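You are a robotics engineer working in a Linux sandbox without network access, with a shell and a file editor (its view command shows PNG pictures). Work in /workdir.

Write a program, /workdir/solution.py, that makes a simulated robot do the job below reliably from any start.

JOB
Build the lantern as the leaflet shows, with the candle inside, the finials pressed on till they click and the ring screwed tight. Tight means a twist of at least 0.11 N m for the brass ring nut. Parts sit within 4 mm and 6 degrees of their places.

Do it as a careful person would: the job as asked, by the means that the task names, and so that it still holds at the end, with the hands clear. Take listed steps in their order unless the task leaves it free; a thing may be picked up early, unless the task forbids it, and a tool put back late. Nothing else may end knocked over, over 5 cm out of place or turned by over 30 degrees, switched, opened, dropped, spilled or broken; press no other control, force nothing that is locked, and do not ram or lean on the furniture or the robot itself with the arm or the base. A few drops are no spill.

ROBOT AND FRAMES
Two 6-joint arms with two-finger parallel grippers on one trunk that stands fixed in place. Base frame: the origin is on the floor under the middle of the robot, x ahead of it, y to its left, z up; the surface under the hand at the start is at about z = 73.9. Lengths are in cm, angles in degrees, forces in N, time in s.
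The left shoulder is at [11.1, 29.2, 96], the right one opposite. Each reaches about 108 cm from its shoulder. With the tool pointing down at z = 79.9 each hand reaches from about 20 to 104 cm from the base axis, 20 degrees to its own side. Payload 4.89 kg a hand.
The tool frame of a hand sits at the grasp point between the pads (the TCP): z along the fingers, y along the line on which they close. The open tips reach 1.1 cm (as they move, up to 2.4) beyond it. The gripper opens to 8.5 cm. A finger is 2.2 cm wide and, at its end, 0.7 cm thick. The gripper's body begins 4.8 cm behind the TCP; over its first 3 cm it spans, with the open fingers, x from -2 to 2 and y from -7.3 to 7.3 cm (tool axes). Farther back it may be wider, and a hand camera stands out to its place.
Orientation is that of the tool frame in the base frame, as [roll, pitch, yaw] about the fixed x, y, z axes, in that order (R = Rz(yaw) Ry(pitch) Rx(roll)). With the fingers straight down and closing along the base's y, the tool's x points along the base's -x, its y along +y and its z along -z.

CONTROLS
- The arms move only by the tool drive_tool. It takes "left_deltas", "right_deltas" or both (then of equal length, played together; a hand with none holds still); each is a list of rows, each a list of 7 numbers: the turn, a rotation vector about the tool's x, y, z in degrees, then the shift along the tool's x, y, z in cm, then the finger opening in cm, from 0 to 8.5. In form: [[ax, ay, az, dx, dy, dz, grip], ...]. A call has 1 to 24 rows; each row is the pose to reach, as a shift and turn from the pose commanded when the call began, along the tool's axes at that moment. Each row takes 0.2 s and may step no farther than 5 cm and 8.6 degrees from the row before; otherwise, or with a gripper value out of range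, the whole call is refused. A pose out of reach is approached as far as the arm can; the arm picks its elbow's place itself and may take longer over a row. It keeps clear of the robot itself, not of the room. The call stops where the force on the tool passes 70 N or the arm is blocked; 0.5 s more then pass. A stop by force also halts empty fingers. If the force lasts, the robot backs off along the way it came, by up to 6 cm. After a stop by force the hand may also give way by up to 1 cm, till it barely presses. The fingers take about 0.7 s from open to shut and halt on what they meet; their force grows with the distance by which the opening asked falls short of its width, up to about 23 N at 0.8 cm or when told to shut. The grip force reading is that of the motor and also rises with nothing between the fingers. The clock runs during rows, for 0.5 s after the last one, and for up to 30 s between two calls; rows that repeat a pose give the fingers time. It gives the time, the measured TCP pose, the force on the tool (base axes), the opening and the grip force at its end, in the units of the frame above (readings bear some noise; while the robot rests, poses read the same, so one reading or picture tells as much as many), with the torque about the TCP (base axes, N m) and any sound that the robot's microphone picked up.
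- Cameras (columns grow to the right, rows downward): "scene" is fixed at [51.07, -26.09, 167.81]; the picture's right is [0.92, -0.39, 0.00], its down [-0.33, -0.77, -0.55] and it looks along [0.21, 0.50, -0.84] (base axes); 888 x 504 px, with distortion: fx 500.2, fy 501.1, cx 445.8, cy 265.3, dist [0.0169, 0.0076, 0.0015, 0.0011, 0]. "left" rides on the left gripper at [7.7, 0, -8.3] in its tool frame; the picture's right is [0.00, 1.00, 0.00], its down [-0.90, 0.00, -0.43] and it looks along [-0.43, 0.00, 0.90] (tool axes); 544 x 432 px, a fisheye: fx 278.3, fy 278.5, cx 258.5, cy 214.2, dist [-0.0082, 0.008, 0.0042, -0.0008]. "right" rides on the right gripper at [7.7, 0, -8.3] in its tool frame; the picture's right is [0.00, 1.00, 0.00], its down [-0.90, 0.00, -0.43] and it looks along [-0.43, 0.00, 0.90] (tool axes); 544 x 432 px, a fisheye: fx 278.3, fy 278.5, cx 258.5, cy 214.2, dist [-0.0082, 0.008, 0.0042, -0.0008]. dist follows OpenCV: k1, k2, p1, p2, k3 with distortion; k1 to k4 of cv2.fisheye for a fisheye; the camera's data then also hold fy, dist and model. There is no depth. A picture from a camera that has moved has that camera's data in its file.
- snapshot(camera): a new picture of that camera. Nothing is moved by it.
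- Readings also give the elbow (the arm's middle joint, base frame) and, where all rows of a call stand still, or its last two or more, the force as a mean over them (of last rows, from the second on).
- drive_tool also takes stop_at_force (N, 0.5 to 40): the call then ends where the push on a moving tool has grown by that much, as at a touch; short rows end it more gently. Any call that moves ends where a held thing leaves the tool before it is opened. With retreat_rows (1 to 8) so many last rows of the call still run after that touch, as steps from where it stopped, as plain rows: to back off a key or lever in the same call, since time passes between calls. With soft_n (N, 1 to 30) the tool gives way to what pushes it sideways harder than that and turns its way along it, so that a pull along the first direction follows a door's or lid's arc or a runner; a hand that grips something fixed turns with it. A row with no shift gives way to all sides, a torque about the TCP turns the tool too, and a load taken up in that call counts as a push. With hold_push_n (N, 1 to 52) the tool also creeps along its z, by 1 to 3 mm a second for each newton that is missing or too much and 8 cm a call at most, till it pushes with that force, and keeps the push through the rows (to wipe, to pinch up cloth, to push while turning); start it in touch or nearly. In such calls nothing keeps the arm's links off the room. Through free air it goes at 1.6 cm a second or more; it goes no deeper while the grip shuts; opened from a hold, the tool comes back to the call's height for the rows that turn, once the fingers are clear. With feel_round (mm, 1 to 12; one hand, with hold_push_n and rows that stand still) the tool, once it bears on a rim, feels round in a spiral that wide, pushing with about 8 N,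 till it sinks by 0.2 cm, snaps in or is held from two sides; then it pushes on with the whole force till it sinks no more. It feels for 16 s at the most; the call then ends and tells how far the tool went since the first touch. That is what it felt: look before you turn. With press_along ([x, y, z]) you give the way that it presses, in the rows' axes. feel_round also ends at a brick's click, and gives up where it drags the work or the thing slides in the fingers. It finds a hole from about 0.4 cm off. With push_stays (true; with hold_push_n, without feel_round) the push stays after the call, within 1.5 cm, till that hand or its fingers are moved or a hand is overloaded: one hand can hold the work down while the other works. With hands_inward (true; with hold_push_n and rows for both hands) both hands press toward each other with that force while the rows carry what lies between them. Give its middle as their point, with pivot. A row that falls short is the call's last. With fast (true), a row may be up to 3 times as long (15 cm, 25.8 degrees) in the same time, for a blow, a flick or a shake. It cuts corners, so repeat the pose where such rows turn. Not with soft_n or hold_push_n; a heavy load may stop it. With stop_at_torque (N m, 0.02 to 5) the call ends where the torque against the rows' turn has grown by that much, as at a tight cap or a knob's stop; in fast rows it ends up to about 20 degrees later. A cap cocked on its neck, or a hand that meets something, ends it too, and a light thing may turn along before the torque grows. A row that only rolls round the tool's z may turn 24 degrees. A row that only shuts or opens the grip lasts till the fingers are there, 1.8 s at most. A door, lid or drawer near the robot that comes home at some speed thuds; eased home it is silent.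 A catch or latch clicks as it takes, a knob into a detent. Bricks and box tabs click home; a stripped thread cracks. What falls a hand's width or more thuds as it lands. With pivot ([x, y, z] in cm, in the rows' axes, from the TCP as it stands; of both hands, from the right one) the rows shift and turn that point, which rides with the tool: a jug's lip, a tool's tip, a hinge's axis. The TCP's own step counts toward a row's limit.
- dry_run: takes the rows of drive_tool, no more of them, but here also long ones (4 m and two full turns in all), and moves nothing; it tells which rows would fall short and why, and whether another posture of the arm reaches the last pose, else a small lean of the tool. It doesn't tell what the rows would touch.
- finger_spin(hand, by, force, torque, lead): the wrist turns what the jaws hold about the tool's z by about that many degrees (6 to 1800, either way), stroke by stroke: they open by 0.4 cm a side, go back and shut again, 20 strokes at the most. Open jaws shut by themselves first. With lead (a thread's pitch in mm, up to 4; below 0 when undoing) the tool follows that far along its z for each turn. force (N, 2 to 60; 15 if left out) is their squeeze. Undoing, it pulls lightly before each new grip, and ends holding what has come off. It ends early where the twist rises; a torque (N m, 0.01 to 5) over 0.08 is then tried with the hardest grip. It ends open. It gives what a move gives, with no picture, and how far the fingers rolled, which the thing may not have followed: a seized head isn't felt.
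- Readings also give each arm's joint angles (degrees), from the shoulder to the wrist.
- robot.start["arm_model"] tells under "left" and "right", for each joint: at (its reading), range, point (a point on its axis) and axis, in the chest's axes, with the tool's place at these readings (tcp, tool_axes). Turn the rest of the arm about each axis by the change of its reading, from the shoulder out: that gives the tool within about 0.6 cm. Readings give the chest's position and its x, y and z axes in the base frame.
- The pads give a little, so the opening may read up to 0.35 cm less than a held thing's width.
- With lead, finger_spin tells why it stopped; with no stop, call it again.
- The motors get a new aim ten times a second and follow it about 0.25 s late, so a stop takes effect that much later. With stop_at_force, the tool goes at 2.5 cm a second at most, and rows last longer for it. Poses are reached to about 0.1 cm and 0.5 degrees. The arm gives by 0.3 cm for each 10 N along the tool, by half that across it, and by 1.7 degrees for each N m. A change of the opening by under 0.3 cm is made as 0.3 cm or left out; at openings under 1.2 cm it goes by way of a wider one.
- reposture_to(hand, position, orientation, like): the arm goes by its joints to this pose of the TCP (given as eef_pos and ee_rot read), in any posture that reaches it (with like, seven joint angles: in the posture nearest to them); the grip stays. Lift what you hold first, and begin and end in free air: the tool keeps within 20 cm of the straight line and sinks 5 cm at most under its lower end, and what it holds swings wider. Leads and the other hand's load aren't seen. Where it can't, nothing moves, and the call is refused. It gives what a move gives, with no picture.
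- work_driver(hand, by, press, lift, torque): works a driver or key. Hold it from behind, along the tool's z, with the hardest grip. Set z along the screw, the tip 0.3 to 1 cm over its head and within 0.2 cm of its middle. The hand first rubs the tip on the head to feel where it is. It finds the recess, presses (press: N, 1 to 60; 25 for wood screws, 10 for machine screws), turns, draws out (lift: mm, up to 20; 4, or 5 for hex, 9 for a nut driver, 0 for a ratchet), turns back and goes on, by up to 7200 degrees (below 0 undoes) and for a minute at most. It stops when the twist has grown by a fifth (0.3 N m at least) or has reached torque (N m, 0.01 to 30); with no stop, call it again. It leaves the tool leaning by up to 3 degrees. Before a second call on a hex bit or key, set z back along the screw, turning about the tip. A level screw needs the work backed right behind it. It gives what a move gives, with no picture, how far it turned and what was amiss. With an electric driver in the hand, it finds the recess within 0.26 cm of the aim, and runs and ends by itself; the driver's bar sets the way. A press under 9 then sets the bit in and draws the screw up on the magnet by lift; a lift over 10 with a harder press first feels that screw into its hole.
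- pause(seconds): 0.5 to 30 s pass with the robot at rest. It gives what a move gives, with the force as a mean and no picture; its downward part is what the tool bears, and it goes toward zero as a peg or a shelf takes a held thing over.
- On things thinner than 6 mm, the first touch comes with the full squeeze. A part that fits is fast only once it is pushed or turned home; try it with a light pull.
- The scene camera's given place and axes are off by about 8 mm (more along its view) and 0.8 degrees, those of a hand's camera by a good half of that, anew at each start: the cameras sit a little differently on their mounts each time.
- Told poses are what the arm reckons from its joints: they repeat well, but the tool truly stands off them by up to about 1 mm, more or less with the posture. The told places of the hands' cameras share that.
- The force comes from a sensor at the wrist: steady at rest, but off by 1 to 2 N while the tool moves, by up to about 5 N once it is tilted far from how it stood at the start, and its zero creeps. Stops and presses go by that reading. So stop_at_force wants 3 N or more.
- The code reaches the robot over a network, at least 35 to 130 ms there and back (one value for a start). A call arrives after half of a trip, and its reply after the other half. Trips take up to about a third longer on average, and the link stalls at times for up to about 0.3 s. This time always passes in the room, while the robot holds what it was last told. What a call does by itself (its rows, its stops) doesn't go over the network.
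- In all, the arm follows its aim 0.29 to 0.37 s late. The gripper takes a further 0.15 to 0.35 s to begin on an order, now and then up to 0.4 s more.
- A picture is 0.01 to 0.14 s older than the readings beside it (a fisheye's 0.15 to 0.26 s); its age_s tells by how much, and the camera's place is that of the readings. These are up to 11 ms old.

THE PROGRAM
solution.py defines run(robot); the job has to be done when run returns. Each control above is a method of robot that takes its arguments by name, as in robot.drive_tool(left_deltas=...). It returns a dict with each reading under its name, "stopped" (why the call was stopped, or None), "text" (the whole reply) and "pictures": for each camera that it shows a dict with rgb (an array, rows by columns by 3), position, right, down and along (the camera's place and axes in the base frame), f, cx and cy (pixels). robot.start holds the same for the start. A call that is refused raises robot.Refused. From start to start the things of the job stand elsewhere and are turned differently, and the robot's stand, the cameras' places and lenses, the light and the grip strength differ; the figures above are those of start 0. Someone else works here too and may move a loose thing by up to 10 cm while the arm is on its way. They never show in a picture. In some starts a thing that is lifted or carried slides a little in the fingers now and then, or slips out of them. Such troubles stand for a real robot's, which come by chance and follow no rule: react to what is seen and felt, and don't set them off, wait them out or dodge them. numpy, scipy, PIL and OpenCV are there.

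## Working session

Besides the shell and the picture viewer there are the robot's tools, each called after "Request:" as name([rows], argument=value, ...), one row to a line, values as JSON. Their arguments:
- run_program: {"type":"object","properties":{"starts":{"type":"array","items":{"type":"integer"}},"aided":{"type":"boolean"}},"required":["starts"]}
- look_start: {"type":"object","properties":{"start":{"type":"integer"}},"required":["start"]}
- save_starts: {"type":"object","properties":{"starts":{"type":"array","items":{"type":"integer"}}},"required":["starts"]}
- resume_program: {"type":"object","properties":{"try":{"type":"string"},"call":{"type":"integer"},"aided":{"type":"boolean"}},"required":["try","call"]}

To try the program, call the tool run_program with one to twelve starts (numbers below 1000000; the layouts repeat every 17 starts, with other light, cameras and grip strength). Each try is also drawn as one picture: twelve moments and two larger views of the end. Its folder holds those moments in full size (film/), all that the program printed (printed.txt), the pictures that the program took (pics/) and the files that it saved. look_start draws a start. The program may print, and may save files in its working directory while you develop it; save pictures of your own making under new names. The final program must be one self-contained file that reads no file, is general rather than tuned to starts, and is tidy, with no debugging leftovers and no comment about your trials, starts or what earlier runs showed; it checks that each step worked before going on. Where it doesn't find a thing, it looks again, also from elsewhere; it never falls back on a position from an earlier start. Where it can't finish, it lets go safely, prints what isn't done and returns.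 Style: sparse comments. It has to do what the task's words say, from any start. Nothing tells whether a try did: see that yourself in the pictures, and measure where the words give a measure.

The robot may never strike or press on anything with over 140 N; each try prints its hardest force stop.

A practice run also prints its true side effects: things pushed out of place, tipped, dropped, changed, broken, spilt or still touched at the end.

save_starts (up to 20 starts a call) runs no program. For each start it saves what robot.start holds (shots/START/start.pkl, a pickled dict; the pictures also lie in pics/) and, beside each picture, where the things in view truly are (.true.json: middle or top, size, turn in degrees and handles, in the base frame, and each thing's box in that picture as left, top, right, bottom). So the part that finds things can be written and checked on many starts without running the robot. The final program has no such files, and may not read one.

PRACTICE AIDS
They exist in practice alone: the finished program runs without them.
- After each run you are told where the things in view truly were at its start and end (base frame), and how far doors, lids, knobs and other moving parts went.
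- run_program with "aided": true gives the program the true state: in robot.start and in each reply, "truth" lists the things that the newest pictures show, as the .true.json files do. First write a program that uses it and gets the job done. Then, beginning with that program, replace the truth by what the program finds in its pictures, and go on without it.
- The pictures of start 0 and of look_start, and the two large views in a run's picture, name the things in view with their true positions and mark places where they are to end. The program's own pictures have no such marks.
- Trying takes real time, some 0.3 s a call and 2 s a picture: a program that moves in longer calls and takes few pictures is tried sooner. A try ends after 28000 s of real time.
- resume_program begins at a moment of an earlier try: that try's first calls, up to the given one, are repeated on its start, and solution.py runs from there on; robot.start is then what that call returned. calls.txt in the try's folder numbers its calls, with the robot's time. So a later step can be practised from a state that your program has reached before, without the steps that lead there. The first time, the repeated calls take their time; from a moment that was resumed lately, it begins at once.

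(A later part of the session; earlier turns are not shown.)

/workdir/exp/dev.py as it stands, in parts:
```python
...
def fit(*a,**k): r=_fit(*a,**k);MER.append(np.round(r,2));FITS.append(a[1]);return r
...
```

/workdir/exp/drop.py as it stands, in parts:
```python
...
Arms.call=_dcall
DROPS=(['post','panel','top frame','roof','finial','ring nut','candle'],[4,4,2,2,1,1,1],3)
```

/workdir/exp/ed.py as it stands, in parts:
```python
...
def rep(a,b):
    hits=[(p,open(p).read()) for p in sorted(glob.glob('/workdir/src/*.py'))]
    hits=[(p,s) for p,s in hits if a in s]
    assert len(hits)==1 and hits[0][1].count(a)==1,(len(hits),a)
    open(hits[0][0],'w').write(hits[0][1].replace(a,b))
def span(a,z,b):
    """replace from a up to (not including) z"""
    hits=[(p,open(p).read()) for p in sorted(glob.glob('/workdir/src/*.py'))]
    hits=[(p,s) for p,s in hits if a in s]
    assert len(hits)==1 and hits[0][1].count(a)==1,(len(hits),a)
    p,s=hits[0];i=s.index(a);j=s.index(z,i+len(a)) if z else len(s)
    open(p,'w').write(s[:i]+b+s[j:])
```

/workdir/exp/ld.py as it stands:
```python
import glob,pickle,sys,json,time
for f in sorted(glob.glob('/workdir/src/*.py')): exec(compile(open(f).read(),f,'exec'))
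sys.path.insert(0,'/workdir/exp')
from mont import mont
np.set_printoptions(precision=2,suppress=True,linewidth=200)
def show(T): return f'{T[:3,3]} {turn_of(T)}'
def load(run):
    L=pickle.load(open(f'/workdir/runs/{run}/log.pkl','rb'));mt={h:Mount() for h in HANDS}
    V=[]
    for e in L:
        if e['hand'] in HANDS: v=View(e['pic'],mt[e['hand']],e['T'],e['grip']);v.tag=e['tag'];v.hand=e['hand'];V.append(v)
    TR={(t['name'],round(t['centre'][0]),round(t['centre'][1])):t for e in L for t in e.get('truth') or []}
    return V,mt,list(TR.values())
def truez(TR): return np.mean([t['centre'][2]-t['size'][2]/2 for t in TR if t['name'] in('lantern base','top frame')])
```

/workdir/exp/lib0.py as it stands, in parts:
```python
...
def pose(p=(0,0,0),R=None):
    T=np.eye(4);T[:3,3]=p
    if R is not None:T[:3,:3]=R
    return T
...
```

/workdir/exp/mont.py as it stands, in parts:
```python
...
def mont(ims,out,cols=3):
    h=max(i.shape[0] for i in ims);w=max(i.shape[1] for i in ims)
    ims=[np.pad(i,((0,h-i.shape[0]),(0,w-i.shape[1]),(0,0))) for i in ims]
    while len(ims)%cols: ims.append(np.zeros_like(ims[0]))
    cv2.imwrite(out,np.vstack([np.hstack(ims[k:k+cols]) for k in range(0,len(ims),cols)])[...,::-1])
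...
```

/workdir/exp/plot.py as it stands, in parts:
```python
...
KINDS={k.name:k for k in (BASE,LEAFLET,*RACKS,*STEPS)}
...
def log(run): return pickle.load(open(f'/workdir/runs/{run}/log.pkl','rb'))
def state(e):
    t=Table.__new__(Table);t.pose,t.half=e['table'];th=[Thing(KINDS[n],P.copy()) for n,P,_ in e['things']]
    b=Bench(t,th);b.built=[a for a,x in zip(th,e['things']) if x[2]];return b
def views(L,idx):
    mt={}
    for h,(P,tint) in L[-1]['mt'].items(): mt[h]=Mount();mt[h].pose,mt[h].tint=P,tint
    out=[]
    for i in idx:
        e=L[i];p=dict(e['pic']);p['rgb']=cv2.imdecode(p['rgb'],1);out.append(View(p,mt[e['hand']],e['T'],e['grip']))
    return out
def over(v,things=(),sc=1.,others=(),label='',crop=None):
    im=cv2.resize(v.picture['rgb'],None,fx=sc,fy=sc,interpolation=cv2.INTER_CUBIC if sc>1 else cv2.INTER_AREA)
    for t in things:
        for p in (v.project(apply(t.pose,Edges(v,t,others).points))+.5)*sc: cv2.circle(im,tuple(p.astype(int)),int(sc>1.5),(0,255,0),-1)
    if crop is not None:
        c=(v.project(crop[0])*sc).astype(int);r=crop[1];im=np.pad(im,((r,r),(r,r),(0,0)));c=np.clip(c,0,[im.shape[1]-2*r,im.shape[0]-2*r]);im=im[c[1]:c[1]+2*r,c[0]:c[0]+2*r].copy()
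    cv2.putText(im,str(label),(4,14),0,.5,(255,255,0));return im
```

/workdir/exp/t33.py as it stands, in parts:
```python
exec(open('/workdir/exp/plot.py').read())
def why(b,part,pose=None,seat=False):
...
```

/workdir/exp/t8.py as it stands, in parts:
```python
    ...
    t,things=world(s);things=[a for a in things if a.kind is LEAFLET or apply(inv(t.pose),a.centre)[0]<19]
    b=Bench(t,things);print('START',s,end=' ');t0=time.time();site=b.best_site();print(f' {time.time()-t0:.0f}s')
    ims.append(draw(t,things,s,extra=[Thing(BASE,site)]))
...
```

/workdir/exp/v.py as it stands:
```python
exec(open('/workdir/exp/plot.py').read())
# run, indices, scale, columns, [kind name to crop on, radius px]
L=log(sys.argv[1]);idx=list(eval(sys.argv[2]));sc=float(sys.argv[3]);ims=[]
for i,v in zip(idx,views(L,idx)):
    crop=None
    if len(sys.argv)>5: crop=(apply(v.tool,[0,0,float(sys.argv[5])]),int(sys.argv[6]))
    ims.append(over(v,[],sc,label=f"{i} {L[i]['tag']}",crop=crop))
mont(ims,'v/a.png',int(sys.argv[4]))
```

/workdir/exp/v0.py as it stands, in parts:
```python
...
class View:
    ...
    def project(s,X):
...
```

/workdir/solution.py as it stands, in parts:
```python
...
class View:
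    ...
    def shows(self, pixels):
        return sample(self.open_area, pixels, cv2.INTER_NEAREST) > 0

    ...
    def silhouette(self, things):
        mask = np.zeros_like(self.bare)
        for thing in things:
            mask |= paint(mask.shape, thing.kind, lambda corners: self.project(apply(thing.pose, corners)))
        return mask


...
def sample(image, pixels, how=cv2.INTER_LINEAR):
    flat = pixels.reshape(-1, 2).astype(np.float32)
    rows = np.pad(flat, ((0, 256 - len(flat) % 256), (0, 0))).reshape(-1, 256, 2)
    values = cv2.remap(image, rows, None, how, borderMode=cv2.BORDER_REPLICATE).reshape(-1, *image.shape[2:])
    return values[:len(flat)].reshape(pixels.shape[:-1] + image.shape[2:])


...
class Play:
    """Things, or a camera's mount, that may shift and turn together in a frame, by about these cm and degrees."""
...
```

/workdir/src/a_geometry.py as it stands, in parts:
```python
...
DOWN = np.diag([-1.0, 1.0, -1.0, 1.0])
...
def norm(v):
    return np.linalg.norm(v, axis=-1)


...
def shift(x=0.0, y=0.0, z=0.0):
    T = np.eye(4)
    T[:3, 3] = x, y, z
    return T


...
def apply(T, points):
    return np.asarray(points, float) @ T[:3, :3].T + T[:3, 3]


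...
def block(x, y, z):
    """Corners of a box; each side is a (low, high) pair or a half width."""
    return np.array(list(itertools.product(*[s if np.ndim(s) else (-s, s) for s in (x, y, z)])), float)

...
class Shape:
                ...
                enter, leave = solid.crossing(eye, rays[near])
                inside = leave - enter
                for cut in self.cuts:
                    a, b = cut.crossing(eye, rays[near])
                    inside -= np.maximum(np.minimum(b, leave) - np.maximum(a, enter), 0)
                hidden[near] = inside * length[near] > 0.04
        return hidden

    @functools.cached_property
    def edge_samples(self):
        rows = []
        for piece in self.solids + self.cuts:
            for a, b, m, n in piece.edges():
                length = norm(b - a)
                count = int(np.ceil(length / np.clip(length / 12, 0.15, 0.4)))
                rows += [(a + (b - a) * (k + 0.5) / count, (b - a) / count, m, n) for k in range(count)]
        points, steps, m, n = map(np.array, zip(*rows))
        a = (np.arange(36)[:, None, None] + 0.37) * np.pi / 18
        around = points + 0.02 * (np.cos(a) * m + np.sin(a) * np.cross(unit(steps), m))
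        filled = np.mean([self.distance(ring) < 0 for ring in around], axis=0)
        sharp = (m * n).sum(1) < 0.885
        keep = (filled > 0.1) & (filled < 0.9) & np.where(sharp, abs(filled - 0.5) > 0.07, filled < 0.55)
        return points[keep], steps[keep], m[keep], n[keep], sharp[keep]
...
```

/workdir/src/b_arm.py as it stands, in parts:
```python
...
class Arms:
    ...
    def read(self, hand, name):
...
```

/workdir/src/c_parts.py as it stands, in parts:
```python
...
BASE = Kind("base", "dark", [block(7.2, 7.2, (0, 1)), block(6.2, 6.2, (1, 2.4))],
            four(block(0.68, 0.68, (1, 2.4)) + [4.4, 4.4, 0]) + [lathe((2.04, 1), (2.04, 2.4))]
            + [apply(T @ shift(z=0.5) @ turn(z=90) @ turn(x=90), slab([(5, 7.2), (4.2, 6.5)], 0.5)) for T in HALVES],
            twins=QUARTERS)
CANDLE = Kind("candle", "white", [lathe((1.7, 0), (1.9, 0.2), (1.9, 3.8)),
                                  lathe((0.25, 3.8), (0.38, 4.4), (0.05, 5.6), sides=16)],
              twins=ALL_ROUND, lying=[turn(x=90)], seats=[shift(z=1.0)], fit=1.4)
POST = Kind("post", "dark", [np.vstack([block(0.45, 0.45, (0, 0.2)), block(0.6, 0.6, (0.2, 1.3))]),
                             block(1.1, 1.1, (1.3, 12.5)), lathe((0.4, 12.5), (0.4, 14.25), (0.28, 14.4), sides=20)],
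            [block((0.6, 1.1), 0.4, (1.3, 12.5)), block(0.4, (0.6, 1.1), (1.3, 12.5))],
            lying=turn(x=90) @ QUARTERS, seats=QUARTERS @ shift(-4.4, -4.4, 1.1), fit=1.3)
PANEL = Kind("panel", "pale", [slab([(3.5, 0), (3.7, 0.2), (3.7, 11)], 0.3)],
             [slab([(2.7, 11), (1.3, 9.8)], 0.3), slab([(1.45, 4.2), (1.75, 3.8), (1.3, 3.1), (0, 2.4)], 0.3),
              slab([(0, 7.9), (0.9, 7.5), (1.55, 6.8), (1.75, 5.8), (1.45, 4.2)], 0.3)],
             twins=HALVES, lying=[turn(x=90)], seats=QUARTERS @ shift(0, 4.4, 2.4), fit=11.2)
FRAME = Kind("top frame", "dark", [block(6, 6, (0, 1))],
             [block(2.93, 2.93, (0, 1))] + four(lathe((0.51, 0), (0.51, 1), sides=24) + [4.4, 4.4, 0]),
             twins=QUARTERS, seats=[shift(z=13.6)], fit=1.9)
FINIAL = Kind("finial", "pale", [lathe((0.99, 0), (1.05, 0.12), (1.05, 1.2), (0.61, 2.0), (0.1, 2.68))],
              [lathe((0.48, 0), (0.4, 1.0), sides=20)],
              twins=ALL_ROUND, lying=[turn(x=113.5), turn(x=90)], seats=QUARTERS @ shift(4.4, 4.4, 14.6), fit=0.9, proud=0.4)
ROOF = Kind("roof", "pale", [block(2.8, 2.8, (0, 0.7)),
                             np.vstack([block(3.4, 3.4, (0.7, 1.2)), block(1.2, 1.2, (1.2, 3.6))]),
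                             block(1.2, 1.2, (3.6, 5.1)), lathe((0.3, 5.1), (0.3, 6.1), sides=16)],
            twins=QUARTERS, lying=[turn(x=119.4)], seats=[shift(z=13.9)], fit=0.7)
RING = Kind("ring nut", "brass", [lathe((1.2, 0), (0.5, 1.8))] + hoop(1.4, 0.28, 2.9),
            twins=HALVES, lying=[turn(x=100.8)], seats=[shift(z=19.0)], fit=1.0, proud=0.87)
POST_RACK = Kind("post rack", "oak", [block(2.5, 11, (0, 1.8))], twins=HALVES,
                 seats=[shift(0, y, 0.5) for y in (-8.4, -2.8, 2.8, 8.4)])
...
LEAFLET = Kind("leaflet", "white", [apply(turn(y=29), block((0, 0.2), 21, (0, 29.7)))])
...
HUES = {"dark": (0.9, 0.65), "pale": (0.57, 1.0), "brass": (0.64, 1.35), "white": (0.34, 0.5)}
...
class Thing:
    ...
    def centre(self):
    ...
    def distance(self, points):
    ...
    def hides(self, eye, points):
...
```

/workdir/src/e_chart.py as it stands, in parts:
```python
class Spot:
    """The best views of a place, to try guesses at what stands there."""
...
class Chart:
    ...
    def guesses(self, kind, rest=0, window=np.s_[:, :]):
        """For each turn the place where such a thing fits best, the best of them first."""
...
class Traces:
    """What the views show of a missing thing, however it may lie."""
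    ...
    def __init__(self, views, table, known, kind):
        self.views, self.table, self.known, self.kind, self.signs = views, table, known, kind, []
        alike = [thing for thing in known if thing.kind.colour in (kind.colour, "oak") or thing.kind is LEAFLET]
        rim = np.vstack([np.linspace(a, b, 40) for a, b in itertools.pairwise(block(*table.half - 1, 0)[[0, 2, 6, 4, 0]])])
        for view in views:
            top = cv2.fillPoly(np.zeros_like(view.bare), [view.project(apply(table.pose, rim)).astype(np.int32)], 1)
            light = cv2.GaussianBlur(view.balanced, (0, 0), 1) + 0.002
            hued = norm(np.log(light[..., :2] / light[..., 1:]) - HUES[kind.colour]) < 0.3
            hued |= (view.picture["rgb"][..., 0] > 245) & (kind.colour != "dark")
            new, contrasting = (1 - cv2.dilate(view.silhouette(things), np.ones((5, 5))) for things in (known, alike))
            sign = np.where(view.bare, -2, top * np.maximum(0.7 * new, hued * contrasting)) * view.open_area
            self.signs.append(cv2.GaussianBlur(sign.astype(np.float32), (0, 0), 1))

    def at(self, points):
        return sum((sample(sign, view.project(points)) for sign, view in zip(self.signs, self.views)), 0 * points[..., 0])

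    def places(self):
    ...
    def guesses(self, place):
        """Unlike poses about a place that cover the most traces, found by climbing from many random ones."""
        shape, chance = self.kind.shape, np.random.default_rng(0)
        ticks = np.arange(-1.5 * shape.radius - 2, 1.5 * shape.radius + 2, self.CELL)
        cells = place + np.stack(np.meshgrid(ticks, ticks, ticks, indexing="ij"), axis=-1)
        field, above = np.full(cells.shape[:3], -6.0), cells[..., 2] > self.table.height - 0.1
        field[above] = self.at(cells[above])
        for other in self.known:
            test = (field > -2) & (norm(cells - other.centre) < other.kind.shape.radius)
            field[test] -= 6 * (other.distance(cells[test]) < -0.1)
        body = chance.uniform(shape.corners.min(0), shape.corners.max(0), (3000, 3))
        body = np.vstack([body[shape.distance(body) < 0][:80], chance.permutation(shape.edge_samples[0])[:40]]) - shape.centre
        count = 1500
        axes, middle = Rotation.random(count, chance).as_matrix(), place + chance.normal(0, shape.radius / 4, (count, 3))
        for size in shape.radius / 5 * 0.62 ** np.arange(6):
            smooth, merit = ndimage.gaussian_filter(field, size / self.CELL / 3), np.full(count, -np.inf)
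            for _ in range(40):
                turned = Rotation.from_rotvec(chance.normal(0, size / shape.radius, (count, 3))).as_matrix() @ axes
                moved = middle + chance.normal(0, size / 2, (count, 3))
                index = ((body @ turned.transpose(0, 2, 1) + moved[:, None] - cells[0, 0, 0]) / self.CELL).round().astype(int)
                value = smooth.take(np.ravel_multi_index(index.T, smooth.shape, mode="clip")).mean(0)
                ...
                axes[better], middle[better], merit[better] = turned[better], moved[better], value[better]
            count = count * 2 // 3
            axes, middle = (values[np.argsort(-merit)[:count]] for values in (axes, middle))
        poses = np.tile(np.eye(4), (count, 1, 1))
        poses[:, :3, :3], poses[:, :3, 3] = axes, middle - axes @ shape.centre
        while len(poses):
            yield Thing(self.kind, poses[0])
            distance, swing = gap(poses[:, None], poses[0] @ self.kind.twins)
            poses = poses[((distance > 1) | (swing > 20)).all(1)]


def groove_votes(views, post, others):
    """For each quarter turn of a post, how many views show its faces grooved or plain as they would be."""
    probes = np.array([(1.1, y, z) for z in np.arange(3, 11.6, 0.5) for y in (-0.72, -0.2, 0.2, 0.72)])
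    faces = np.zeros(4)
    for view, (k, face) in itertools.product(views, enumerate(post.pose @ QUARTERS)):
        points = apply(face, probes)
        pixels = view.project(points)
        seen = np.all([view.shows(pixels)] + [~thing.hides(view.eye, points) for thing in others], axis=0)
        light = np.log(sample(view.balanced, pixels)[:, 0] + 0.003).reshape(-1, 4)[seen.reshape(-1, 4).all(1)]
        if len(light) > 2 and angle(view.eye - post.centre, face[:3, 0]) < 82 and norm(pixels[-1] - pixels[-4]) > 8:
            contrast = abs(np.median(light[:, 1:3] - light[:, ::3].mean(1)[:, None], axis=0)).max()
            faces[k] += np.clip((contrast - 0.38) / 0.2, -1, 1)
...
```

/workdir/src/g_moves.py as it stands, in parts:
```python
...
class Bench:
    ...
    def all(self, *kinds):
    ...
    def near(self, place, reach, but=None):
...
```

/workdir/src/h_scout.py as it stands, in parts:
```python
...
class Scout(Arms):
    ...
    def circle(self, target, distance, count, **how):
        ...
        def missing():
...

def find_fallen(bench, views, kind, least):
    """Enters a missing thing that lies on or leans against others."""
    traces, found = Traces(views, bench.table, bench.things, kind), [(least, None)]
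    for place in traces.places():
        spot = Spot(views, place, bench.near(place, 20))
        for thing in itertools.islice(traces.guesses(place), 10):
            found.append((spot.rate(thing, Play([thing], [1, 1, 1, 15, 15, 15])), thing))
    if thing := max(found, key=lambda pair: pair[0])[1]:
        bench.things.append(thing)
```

```bash
cd /workdir && python exp/v.py 035_start21 "29,30,31,32,46,47,48,80" 0.75 4; sed -n '1,/^class Table/p' src/d_vision.py
```

```text
# ---------------------------------------------------------------- seeing

TABLE_HEIGHT = 74.0


class Mount:
    """How a camera truly sits against its told place, and the table's tint in it."""

    def __init__(self):
        self.pose, self.tint = np.eye(4), None


class View:
    def __init__(self, picture, mount, tool=None, opening=WIDE_OPEN):
        self.picture, self.mount, self.tool, self.opening = picture, mount, tool, opening
        u, _, vt = np.linalg.svd(np.c_[picture["right"], picture["down"], picture["along"]])
        self.told = shift(*picture["position"])
        self.told[:3, :3] = u @ vt
        light = cv2.GaussianBlur((picture["rgb"] / np.float32(255)) ** 2.2, (0, 0), 0.6)
        red, blue = light[..., 0], light[..., 2]
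        bluish = (blue > 1.13 * red) & (blue > 0.05)
        if mount.tint is None and bluish.mean() > 0.03:
            mount.tint = np.median(light[bluish] / blue[bluish, None], axis=0)
        self.balanced = light / (np.float32([0.6, 0.75, 1]) if mount.tint is None else mount.tint)
        bare = abs(np.log((self.balanced[..., 0] + 0.003) / (blue + 0.002))) < 0.4
        self.bare = ndimage.binary_dilation(ndimage.binary_opening(bare)).astype(np.uint8)

    @property
    def pose(self):
        return self.told @ self.mount.pose

    @property
    def eye(self):
        return self.pose[:3, 3]

    def project(self, points):
        picture, local = self.picture, apply(inv(self.pose), points)
        k, flat, depth = picture.get("dist", np.zeros(5)), local[..., :2], local[..., 2:]
        if picture.get("model") == "fisheye":
            t = np.arctan2(norm(flat)[..., None], depth)
            s = np.minimum(t * t, 3.0)
            flat = unit(flat) * t * (1 + s * (k[0] + s * (k[1] + s * (k[2] + s * k[3]))))
        else:
            flat = flat / np.maximum(depth, 0.1)
            s = np.minimum(norm(flat)[..., None] ** 2, 3.0)
            skew = np.array([k[3], k[2]])
            flat = flat * (1 + s * (k[0] + s * (k[1] + s * k[4])) + 2 * (flat @ skew)[..., None]) + s * skew
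        return flat * [picture["f"], picture.get("fy", picture["f"])] + [picture["cx"], picture["cy"]]

    def open_area(self):
        """Pixels that show neither the picture's rim nor the robot."""
        area = np.zeros(self.bare.shape, np.uint8)
        area[5:-5, 5:-5] = 1
        if self.tool is not None:
            rows, columns = np.indices(area.shape)
            area[np.hypot(columns - self.picture["cx"], rows - self.picture["cy"]) > 1.1 * self.picture["f"]] = 0
            for solid in fingers(*[round(self.opening, 1)] * 2).solids:
                self.blank(area, apply(self.tool, solid.corners))
        return area

    def blank(self, area, corners):
        hull = cv2.convexHull(self.project((corners[:, None] + corners) / 2).reshape(-1, 2).astype(np.int32))
        cv2.fillConvexPoly(area, hull, 0)
        cv2.polylines(area, [hull], True, 0, 8)

    def shows(self, pixels):
        return sample(self.open_area, pixels, cv2.INTER_NEAREST) > 0

    def on_table(self, pixels):
        return sample(self.bare, pixels, cv2.INTER_NEAREST) > 0

    def silhouette(self, things):
        mask = np.zeros_like(self.bare)
        for thing in things:
            mask |= paint(mask.shape, thing.kind, lambda corners: self.project(apply(thing.pose, corners)))
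        return mask


def paint(size, kind, project):
    mask, through = np.zeros(size, np.uint8), kind.shape.cuts if kind in (FRAME, PANEL) else []
    for piece in kind.shape.solids + through:
        hull = cv2.convexHull((project(piece.corners) * 16).astype(np.int32))
        cv2.fillConvexPoly(mask, hull, int(piece not in through), shift=4)
    return mask


def sample(image, pixels, how=cv2.INTER_LINEAR):
    flat = pixels.reshape(-1, 2).astype(np.float32)
    rows = np.pad(flat, ((0, 256 - len(flat) % 256), (0, 0))).reshape(-1, 256, 2)
    values = cv2.remap(image, rows, None, how, borderMode=cv2.BORDER_REPLICATE).reshape(-1, *image.shape[2:])
    return values[:len(flat)].reshape(pixels.shape[:-1] + image.shape[2:])


class Table:
```

View /workdir/v/a.png

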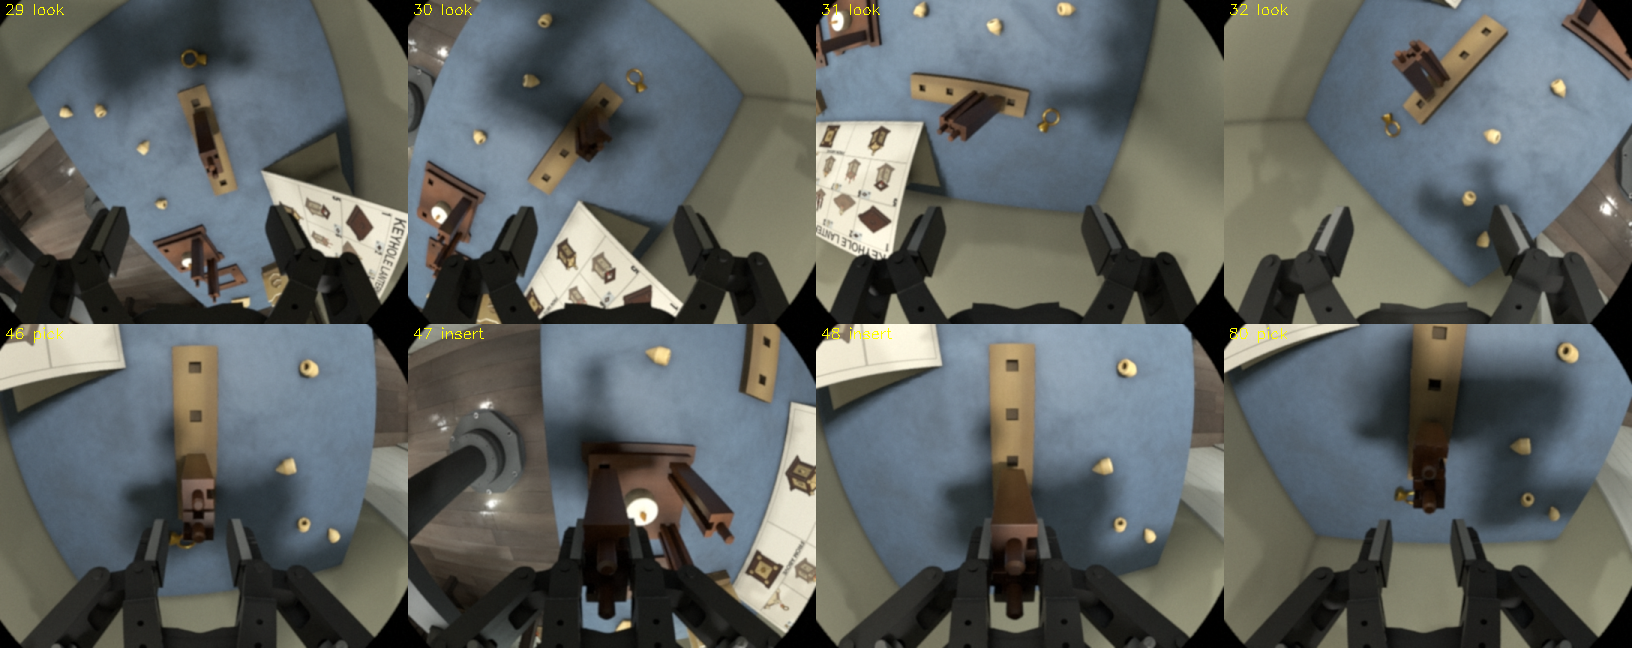

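```bash
cd /workdir && cat > exp/t34.py <<'E'
exec(open('/workdir/exp/plot.py').read())
from multiprocessing import Pool
def one(run):
    L=log(run);k=next(i for i,e in enumerate(L) if e['tag']=='pick');b=state(L[k]);V=views(L,range(k));out=collections.defaultdict(list)
    for v in V:
        light=cv2.GaussianBlur(v.balanced,(0,0),1)+.002;hue=np.log(light[...,:2]/light[...,1:])
        for kind in (BASE,FRAME,POST,PANEL,ROOF,FINIAL,RING,CANDLE,POST_RACK,LEAFLET):
            m=cv2.erode(v.silhouette(b.all(kind))&~v.silhouette([t for t in b.things if t.kind is not kind]),np.ones((4,4)))&v.open_area
            out[kind.name].append(hue[m>0][::3])
    return {k:np.vstack(x) for k,x in out.items()}
runs=[f'031_start{s}' for s in range(8,18)]+[f'035_start{s}' for s in (18,19,20,21,23,24,25,27)]
R=Pool(6).map(one,runs);ims=[]
col={'base':(255,0,0),'top frame':(255,0,0),'post':(255,100,0),'panel':(0,255,0),'roof':(0,255,160),'finial':(0,160,0),'ring nut':(255,255,0),'candle':(255,255,255),'post rack':(60,60,255),'leaflet':(160,160,160)}
for run,r in zip(runs,R):
    im=np.zeros((300,260,3),np.float32)
    for k,h in r.items():
        if len(h): im+=np.minimum(np.histogram2d(h[:,1],h[:,0],(75,65),((0,1.875),(0,1.625)))[0]/len(h)*60,1).repeat(4,0).repeat(4,1)[...,None]*col[k]
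    im=np.minimum(im,255).astype(np.uint8)
    for c in HUES.values(): cv2.circle(im,tuple((np.array(c)*160).astype(int)),48,(90,90,90))
    ims.append(im)
mont(ims,'v/a.png',6)
for k in col: print(k,np.median([np.median(r[k],0) for r in R if len(r[k])],0),{c:np.percentile([(norm(r[k]-HUES[c])<.3).mean() for r in R if len(r[k])],[0,50,100]).round(2).tolist() for c in('dark','pale')})
E
nproc; python exp/t34.py
```

```text
2
base [0.98 0.71] {'dark': [0.62, 0.68, 0.76], 'pale': [0.0, 0.0, 0.0]}
top frame [0.84 0.61] {'dark': [0.55, 0.71, 0.82], 'pale': [0.0, 0.0, 0.0]}
post [0.94 0.62] {'dark': [0.49, 0.61, 0.73], 'pale': [0.0, 0.0, 0.01]}
panel [0.63 1.09] {'dark': [0.0, 0.0, 0.0], 'pale': [0.69, 0.79, 0.89]}
roof [0.57 0.99] {'dark': [0.0, 0.0, 0.0], 'pale': [0.87, 0.96, 0.98]}
finial [0.56 0.96] {'dark': [0.0, 0.0, 0.0], 'pale': [0.83, 0.96, 0.98]}
ring nut [0.67 1.51] {'dark': [0.0, 0.0, 0.0], 'pale': [0.22, 0.3, 0.4]}
candle [0.33 0.5 ] {'dark': [0.0, 0.0, 0.0], 'pale': [0.02, 0.05, 0.13]}
post rack [0.7  0.95] {'dark': [0.02, 0.04, 0.09], 'pale': [0.85, 0.91, 0.95]}
leaflet [0.39 0.47] {'dark': [0.06, 0.07, 0.09], 'pale': [0.04, 0.06, 0.07]}
```

View /workdir/v/a.png

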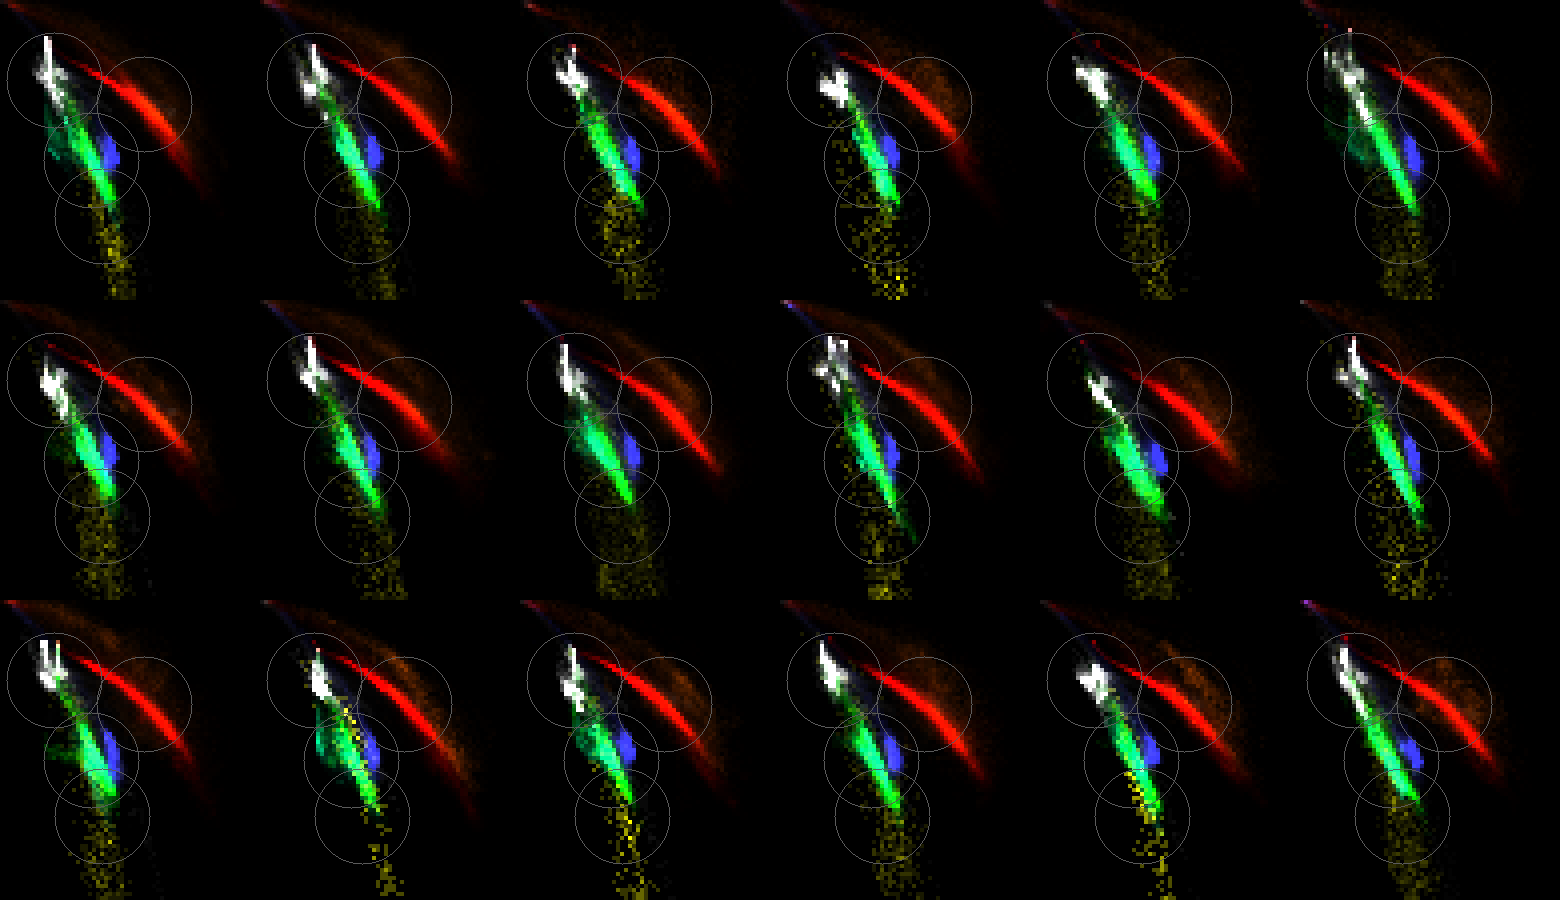

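```bash
cd /workdir && cat exp/ed.py; sed -n '/^class Shape/,$p' src/a_geometry.py; sed -n '/^class Table/,/^class Edges/p' src/d_vision.py
```

```text
import glob
def rep(a,b):
    hits=[(p,open(p).read()) for p in sorted(glob.glob('/workdir/src/*.py'))]
    hits=[(p,s) for p,s in hits if a in s]
    assert len(hits)==1 and hits[0][1].count(a)==1,(len(hits),a)
    open(hits[0][0],'w').write(hits[0][1].replace(a,b))
def span(a,z,b):
    """replace from a up to (not including) z"""
    hits=[(p,open(p).read()) for p in sorted(glob.glob('/workdir/src/*.py'))]
    hits=[(p,s) for p,s in hits if a in s]
    assert len(hits)==1 and hits[0][1].count(a)==1,(len(hits),a)
    p,s=hits[0];i=s.index(a);j=s.index(z,i+len(a)) if z else len(s)
    open(p,'w').write(s[:i]+b+s[j:])
class Shape:
    """Convex solids less convex cuts."""

    def __init__(self, solids, cuts=()):
        self.solids, self.cuts = [Convex(c) for c in solids], [Convex(c) for c in cuts]
        self.corners = np.vstack([s.corners for s in self.solids])
        low, high = self.corners.min(0), self.corners.max(0)
        self.centre, self.radius = (low + high) / 2, norm(high - low) / 2
        self.boxes = Boxes.around([s.corners for s in self.solids] if len(solids) < 12 else [self.corners])

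    def distance(self, points):
        d = np.min([s.distance(points) for s in self.solids], axis=0)
        return np.max([d] + [-c.distance(points) for c in self.cuts], axis=0)

    def hides(self, eye, points):
        rays = points - eye
        length, hidden = norm(rays), np.zeros(len(points), bool)

        def passing(body):
            along = np.clip(rays @ (body.centre - eye) / length ** 2, 0, 1)
            return norm(eye + rays * along[:, None] - body.centre) < body.radius

        for solid in self.solids if passing(self).any() else ():
            near = np.flatnonzero(~hidden & passing(solid))
            if len(near):
                enter, leave = solid.crossing(eye, rays[near])
                inside = leave - enter
                for cut in self.cuts:
                    a, b = cut.crossing(eye, rays[near])
                    inside -= np.maximum(np.minimum(b, leave) - np.maximum(a, enter), 0)
                hidden[near] = inside * length[near] > 0.04
        return hidden

    def edge_samples(self):
        rows = []
        for piece in self.solids + self.cuts:
            for a, b, m, n in piece.edges():
                length = norm(b - a)
                count = int(np.ceil(length / np.clip(length / 12, 0.15, 0.4)))
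                rows += [(a + (b - a) * (k + 0.5) / count, (b - a) / count, m, n) for k in range(count)]
        points, steps, m, n = map(np.array, zip(*rows))
        a = (np.arange(36)[:, None, None] + 0.37) * np.pi / 18
        around = points + 0.02 * (np.cos(a) * m + np.sin(a) * np.cross(unit(steps), m))
        filled = np.mean([self.distance(ring) < 0 for ring in around], axis=0)
        sharp = (m * n).sum(1) < 0.885
        keep = (filled > 0.1) & (filled < 0.9) & np.where(sharp, abs(filled - 0.5) > 0.07, filled < 0.55)
        return points[keep], steps[keep], m[keep], n[keep], sharp[keep]

    def outline(self, eye):
        """Points and steps along the creases and contours that show from the eye, the solid to their right."""
        points, steps, m, n, sharp = self.edge_samples
        rays = points - eye
        use = np.flatnonzero(sharp | ((rays * m).sum(1) * (rays * n).sum(1) < 0))
        use = use[~self.hides(eye, points[use])]
        sense = np.where((np.cross(steps[use], rays[use]) * (m + n)[use]).sum(1) > 0, 1, -1)
        return points[use], steps[use] * sense[:, None]
class Table:
    """The blue top. Its x runs away from the robot, and walls stand at its far side and its left end."""

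    def __init__(self, views, height):
        cells = np.dstack([*np.mgrid[10:170:0.5, -150:150:0.5], np.full((320, 600), height)])
        votes = 0
        for view in views:
            pixels = view.project(cells)
            plain = (angle(view.eye - cells, UP) < 68) & (sample(view.balanced, pixels)[..., 0] > 0.015)
            votes = votes + view.shows(pixels) * plain * np.where(view.on_table(pixels), 3, -1)
        labels, count = ndimage.label(ndimage.binary_closing(ndimage.binary_opening(votes > 0, iterations=3),
                                                             iterations=5))
        if not count:
            raise Failed("the table is not in sight")
        top = ndimage.binary_fill_holes(labels == 1 + np.bincount(labels.ravel())[1:].argmax())
        rim = cells[top & ~ndimage.binary_erosion(top)]

        def straightness(yaw):
            x, y, _ = apply(turn(z=-yaw), rim).T
            return sum((np.bincount((v - v.min()).astype(int)) ** 2).sum() for v in (x, y))

        way = turn(z=max(np.arange(-45, 45, 0.25), key=straightness))
        way = max(way @ QUARTERS, key=lambda T: np.ptp(rim @ T[:3, 1]) + rim.mean(0) @ T[:3, 0])
        low, high = np.percentile(apply(inv(way), rim), (3, 97), axis=0)
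        self.pose, self.half = way @ shift(*(low + high) / 2), (high - low)[:2] / 2

    @property
    def height(self):
        return self.pose[2, 3]

    def boxes(self, pad=0.0):
        x, y = self.half
        clouds = [block(x + 2, y + 2, (-70, 0)), block((x, x + 50), 200, 150), block(200, (y, y + 50), 150)]
        return Boxes.around(clouds, (pad, 0, 0)).at(self.pose)

    def grid(self, step):
        x, y = self.half
        return np.array([self.pose @ shift(a, b) for a in np.arange(-x, x, step) for b in np.arange(-y, y, step)])

    def inset(self, points):
        """How far points lie inside the table's edges."""
        return (self.half - abs(apply(inv(self.pose), points)[..., :2])).min(-1)


class Edges:
```

```bash
cd /workdir && cp -r src src_036 && python - <<'E'
exec(open('/workdir/exp/ed.py').read())
rep('''    def silhouette(self, things):
        mask = np.zeros_like(self.bare)''','''    def coloured(self, colour):
        """Pixels that may show a thing of this colour."""
        light = cv2.GaussianBlur(self.balanced, (0, 0), 1) + 0.002
        red, yellow = np.log(light[..., 0] / light[..., 1]), np.log(light[..., 1] / light[..., 2])
        if colour == "dark":
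            return np.uint8(red > np.maximum(yellow + 0.04, 0.4))
        return np.uint8((yellow > np.maximum(red, 0.62 * HUES[colour][1])) | (self.picture["rgb"][..., 0] > 245))

    def silhouette(self, things):
        mask = np.zeros_like(self.bare)''')
span('''        self.views, self.table, self.known, self.kind, self.signs = views''','''    def at(self, points):''','''        self.views, self.table, self.known, self.kind, self.signs = views, table, known, kind, []
        self.hued = [view.coloured(kind.colour) for view in views]
        alike = [thing for thing in known if (thing.kind.colour == "dark") == (kind.colour == "dark") or thing.kind is LEAFLET]
        rim = np.vstack([np.linspace(a, b, 40) for a, b in itertools.pairwise(block(*table.half - 1, 0)[[0, 2, 6, 4, 0]])])
        for view, hued in zip(views, self.hued):
            top = cv2.fillPoly(np.zeros_like(view.bare), [view.project(apply(table.pose, rim)).astype(np.int32)], 1)
            new, contrasting = (1 - cv2.dilate(view.silhouette(things), np.ones((5, 5))) for things in (known, alike))
            sign = np.where(view.bare, -2, top * np.maximum(0.3 * new, hued * contrasting)) * view.open_area
            self.signs.append(cv2.GaussianBlur(sign.astype(np.float32), (0, 0), 1))

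''')
rep('''        body = chance.uniform(shape.corners.min(0), shape.corners.max(0), (3000, 3))
        body = np.vstack([body[shape.distance(body) < 0][:80], chance.permutation(shape.edge_samples[0])[:40]]) - shape.centre
''','''        body = np.vstack([shape.inner[:80], chance.permutation(shape.edge_samples[0])[:40]]) - shape.centre
''')
rep('''            poses = poses[((distance > 1) | (swing > 20)).all(1)]
''','''            poses = poses[((distance > 1) | (swing > 20)).all(1)]

    def rate(self, thing, spot):
        """Fits a guess and tells how well its edges and colour suit, less where it floats or sinks into something."""
        edges, = fit(spot.views, [thing], [Play([thing], [1, 1, 1, 15, 15, 15])], spot.others, (6, 4, 3, 2, 2))
        room = min(thing.ridges[:, 2].min() - self.table.height,
                   *(min(other.distance(thing.ridges).min(), thing.distance(other.ridges).min()) for other in spot.others), 9)
        points, hues = apply(thing.pose, self.kind.shape.inner), [np.zeros(20)]
        for view, hued in zip(self.views, self.hued):
            pixels = view.project(points)
            seen = np.all([view.shows(pixels)] + [~other.hides(view.eye, points) for other in spot.others], axis=0)
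            hues.append(sample(hued, pixels, cv2.INTER_NEAREST)[seen])
        return 0.7 * edges + 0.6 * np.hstack(hues).mean() - 0.3 - max(abs(room) - 0.2, 0) / 2
''')
rep('''    @functools.cached_property
    def edge_samples(self):''','''    @functools.cached_property
    def inner(self):
        points = np.random.default_rng(0).uniform(self.corners.min(0), self.corners.max(0), (3000, 3))
        return points[self.distance(points) < 0][:200]

    @functools.cached_property
    def edge_samples(self):''')
rep('''    @property
    def upset(self):''','''    @property
    def ridges(self):
        return apply(self.pose, self.kind.shape.edge_samples[0])

    @property
    def upset(self):''')
span('def find_fallen(bench',None,'''def find_fallen(bench, views, kind, least):
    """Enters a missing thing that lies on or leans against others."""
    traces, found = Traces(views, bench.table, bench.things, kind), [(least, None)]
    for place in traces.places():
        spot = Spot(views, place, bench.near(place, 20))
        found += [(traces.rate(thing, spot), thing) for thing in itertools.islice(traces.guesses(place), 10)]
    if thing := max(found, key=lambda pair: pair[0])[1]:
        if kind is FRAME and thing.pose[2, 2] < 0:
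            thing.pose = thing.pose @ shift(z=1) @ DOWN
        bench.things.append(thing)
''')
E
cat > exp/t35.py <<'E'
# replay find_fallen on every run of >=4 close looks after a drop
exec(open('/workdir/exp/plot.py').read())
R=[];_r=Traces.rate
def rate(s,t,sp): m=_r(s,t,sp);R.append((m,t));return m
Traces.rate=rate
ims=[]
for item in sys.argv[1].split():
    run,kind,a,n=item.split(':');kind=KINDS[kind.replace('_',' ')];L=log(run);idx=[i%len(L) for i in range(int(a),int(a)+int(n))]
    b=state(L[idx[-1]]);V=views(L,idx);R.clear();t0=time.time();find_fallen(b,V,kind,9);R.sort(key=lambda p:-p[0])
    print(item,f'{time.time()-t0:.0f}s',*[f'| {m:.2f} {t.centre.round(1)}{t.pose[:3,2].round(1)}' for m,t in R[:3]])
    ims+=[over(v,[t for _,t in R[:1]],.75,b.things,item[4:]) for v in (V[0],V[-1])]
mont(ims,'v/a.png',4)
E
grep -n "FORCED\|SEARCHED\|slipped" runs/035_start18/printed.txt runs/035_start21/printed.txt runs/030_start7/printed.txt| cut -c1-110 | head -30; python exp/t35.py "035_start19:roof:-5:5 035_start20:top_frame:-10:5 035_start25:post:-5:5 035_start21:post:29:4"
```

```text
runs/035_start18/printed.txt:2:SEARCHED 89.1 22 missing []
runs/035_start18/printed.txt:25:  FORCED post [ 83. -46. 106.]
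runs/035_start18/printed.txt:49:SEARCHED 350.1 67 missing []
runs/035_start18/printed.txt:53:Setback: a part slipped out of the fingers.
runs/035_start18/printed.txt:57:SEARCHED 379.9 72 missing ['top frame']
runs/035_start21/printed.txt:1:SEARCHED 82.8 17 missing []
runs/035_start21/printed.txt:35:  FORCED post [ 88.  42. 107.]
runs/035_start21/printed.txt:49:SEARCHED 294.1 46 missing []
runs/035_start21/printed.txt:64:SEARCHED 447.9 80 missing []
runs/035_start21/printed.txt:100:SEARCHED 627.6 119 missing ['post']
runs/035_start21/printed.txt:113:SEARCHED 744.9 145 missing ['post']
runs/035_start21/printed.txt:128:SEARCHED 856.0 171 missing ['post']
runs/035_start21/printed.txt:148:SEARCHED 951.3 192 missing []
runs/035_start21/printed.txt:162:SEARCHED 1097.0 228 missing ['post']
runs/035_start21/printed.txt:175:SEARCHED 1159.3 244 missing ['post']
runs/035_start21/printed.txt:197:SEARCHED 1214.6 257 missing []
runs/035_start21/printed.txt:210:SEARCHED 1286.1 273 missing ['post']
runs/030_start7/printed.txt:1:SEARCHED 92.5 18 missing []
runs/030_start7/printed.txt:79:Setback: a part slipped out of the fingers.
runs/030_start7/printed.txt:81:SEARCHED 475.9 56 missing []
runs/030_start7/printed.txt:279:Setback: a part slipped out of the fingers.
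runs/030_start7/printed.txt:282:SEARCHED 891.8 90 missing []
runs/030_start7/printed.txt:287:SEARCHED 950.1 103 missing []
runs/030_start7/printed.txt:292:SEARCHED 1005.5 116 missing []
runs/030_start7/printed.txt:297:SEARCHED 1061.2 129 missing []
runs/030_start7/printed.txt:302:SEARCHED 1116.7 142 missing []
runs/030_start7/printed.txt:307:SEARCHED 1172.2 155 missing []
runs/030_start7/printed.txt:312:SEARCHED 1227.6 168 missing []
runs/030_start7/printed.txt:317:SEARCHED 1282.9 181 missing []
runs/030_start7/printed.txt:322:SEARCHED 1338.7 194 missing []
035_start19:roof:-5:5 5s | 0.30 [77.2 -3.8 88.8][-0.7 -0.1 -0.7] | 0.28 [80.2 -5.8 83. ][ 0.6 -0.6 -0.5] | 0.25 [77.6 -3.6 89.4][-1.   0.   0.1]
035_start20:top_frame:-10:5 5s | 0.67 [72.7 -4.3 81.2][ 0.  -0.9  0.5] | 0.65 [72.8 -4.3 81.2][-0.   0.8 -0.5] | 0.64 [72.8 -4.3 81.2][-0.   0.8 -0.5]
035_start25:post:-5:5 0s
035_start21:post:29:4 2s | 0.24 [89.4 38.  82.2][ 0.1  0.2 -1. ] | 0.22 [88.9 38.3 82.7][ 0.1  0.2 -1. ] | 0.19 [89.6 38.  82.3][ 0.2  0.1 -1. ]
```

```bash
cd /workdir && cat > exp/t36.py <<'E'
exec(open('/workdir/exp/plot.py').read())
ims=[]
for item in sys.argv[1].split():
    run,kind,a,n=item.split(':');kind=KINDS[kind.replace('_',' ')];L=log(run);idx=[i%len(L) for i in range(int(a),int(a)+int(n))]
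    b=state(L[idx[-1]]);V=views(L,idx);tr=Traces(V,b.table,b.things,kind);print(item,[k.name for k in b.missing()],list(tr.places()))
    for v,s in list(zip(V,tr.signs))[:4]:
        im=v.picture['rgb']*.7;im[...,1]+=np.clip(s,0,1)*120;im[...,2]+=np.clip(-s,0,1)*30
        ims.append(cv2.resize(np.clip(im,0,255).astype(np.uint8),None,fx=.7,fy=.7))
mont(ims,'v/a.png',4)
E
python exp/t36.py "035_start19:roof:-5:5 035_start25:post:-7:5 035_start21:post:29:4 035_start21:post:-5:5"; sed -n '24,62p' runs/035_start18/printed.txt | cut -c1-120
```

```text
035_start19:roof:-5:5 ['roof'] [array([78.06, -6.21, 86.44]), array([80.85, -9.71, 78.52])]
035_start25:post:-7:5 [] []
035_start21:post:29:4 [] [array([89.55, 36.81, 81.45])]
035_start21:post:-5:5 ['post'] [array([87.93, 30.81, 76.75]), array([89.83, 31.84, 87.61])]
  #28  place [-0.05 -0.02 -0.01] 0.3 [0.68]
  FORCED post [ 83. -46. 106.]
Setback: forced drop.
  #29Setback: the post sits askew in the fingers.
  #30   c90 at_forc4 STOP d[ 0.01 -0.05  4.02] z77.35 F[-1.  1.  1.] M-0.01 w4.24 
  rate post [ 99.1 -17.6  81. ] [ 0.01 -0.    1.  ] 0.61
  rate post [ 95.8 -22.1  81. ] [ 0.01 -0.01  1.  ] 0.69
  rate panel [ 60.5 -64.9  79.4] [ 0. -0.  1.] 0.84
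  rate panel [ 63.2 -61.1  79.4] [ 0. -0.  1.] 0.86
  rate panel [ 65.9 -57.4  79.4] [0. 0. 1.] 0.78
  rate panel [ 68.6 -53.7  79.4] [ 0. -0.  1.] 0.83
  ident top frame [ 50.  -49.   73.8] 1.0 0.82
  ident roof [ 42.8 -69.8  76.4] 1.0 0.95
  ident post [133.3 -22.1  80.5] 1.0 0.4
  ident ring nut [ 61.5 -31.   74.1] -0.2 0.82
  ident finial [ 92.3 -37.6  74.2] -0.4 0.98
  ident finial [ 88.4 -15.5  74.2] -0.4 0.9
  ident finial [ 81.9 -27.4  74.4] -0.0 0.76
  ident finial [ 66.6 -39.7  74.4] -0.0 0.8
  ident finial [ 81.9 -27.1  74.2] -0.4 1.26
  ident finial [ 66.6 -39.7  74.2] -0.4 1.35
  rate post [ 77.1 -40.1  77. ] [-0.93  0.38 -0.02] 0.5
  rate post [ 77.2 -40.1  77. ] [-0.94  0.35  0.  ] 0.56
  rate post [ 76.9 -40.5  77.5] [-0.89  0.45 -0.1 ] 0.51
  rate post [ 77.  -40.1  77.1] [-0.92  0.39 -0.04] 0.51
SEARCHED 350.1 67 missing []

MOVE t350.1 c165 post right cost 4.2 lean 10/10 [ 96. -22.  81.]->[ 78. -51.  74.] 
  #67  place [ 0.03  0.   -0.01] 0.7 [0.36]
Setback: a part slipped out of the fingers.
  rate post [ 95.8 -22.1  81. ] [0. 0. 1.] 0.77
  ident top frame [ 49.2 -49.7  73.8] 1.0 0.67
  ident top frame [ 49.2 -49.7  73.8] 1.0 0.67
SEARCHED 379.9 72 missing ['top frame']

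MOVE t379.9 c182 post right cost 4.1 lean 10/10 [ 96. -22.  81.]->[ 78. -51.  74.] 
  #72  place [ 0.02 -0.04 -0.01] 0.2 [0.33]
  #73  grip [0.   0.03 0.1 ][0.2 0.5 0. ] [0.52]
  lantern [ 0.01 -0.02 -0.02] 0.2 0.91 0.79
```

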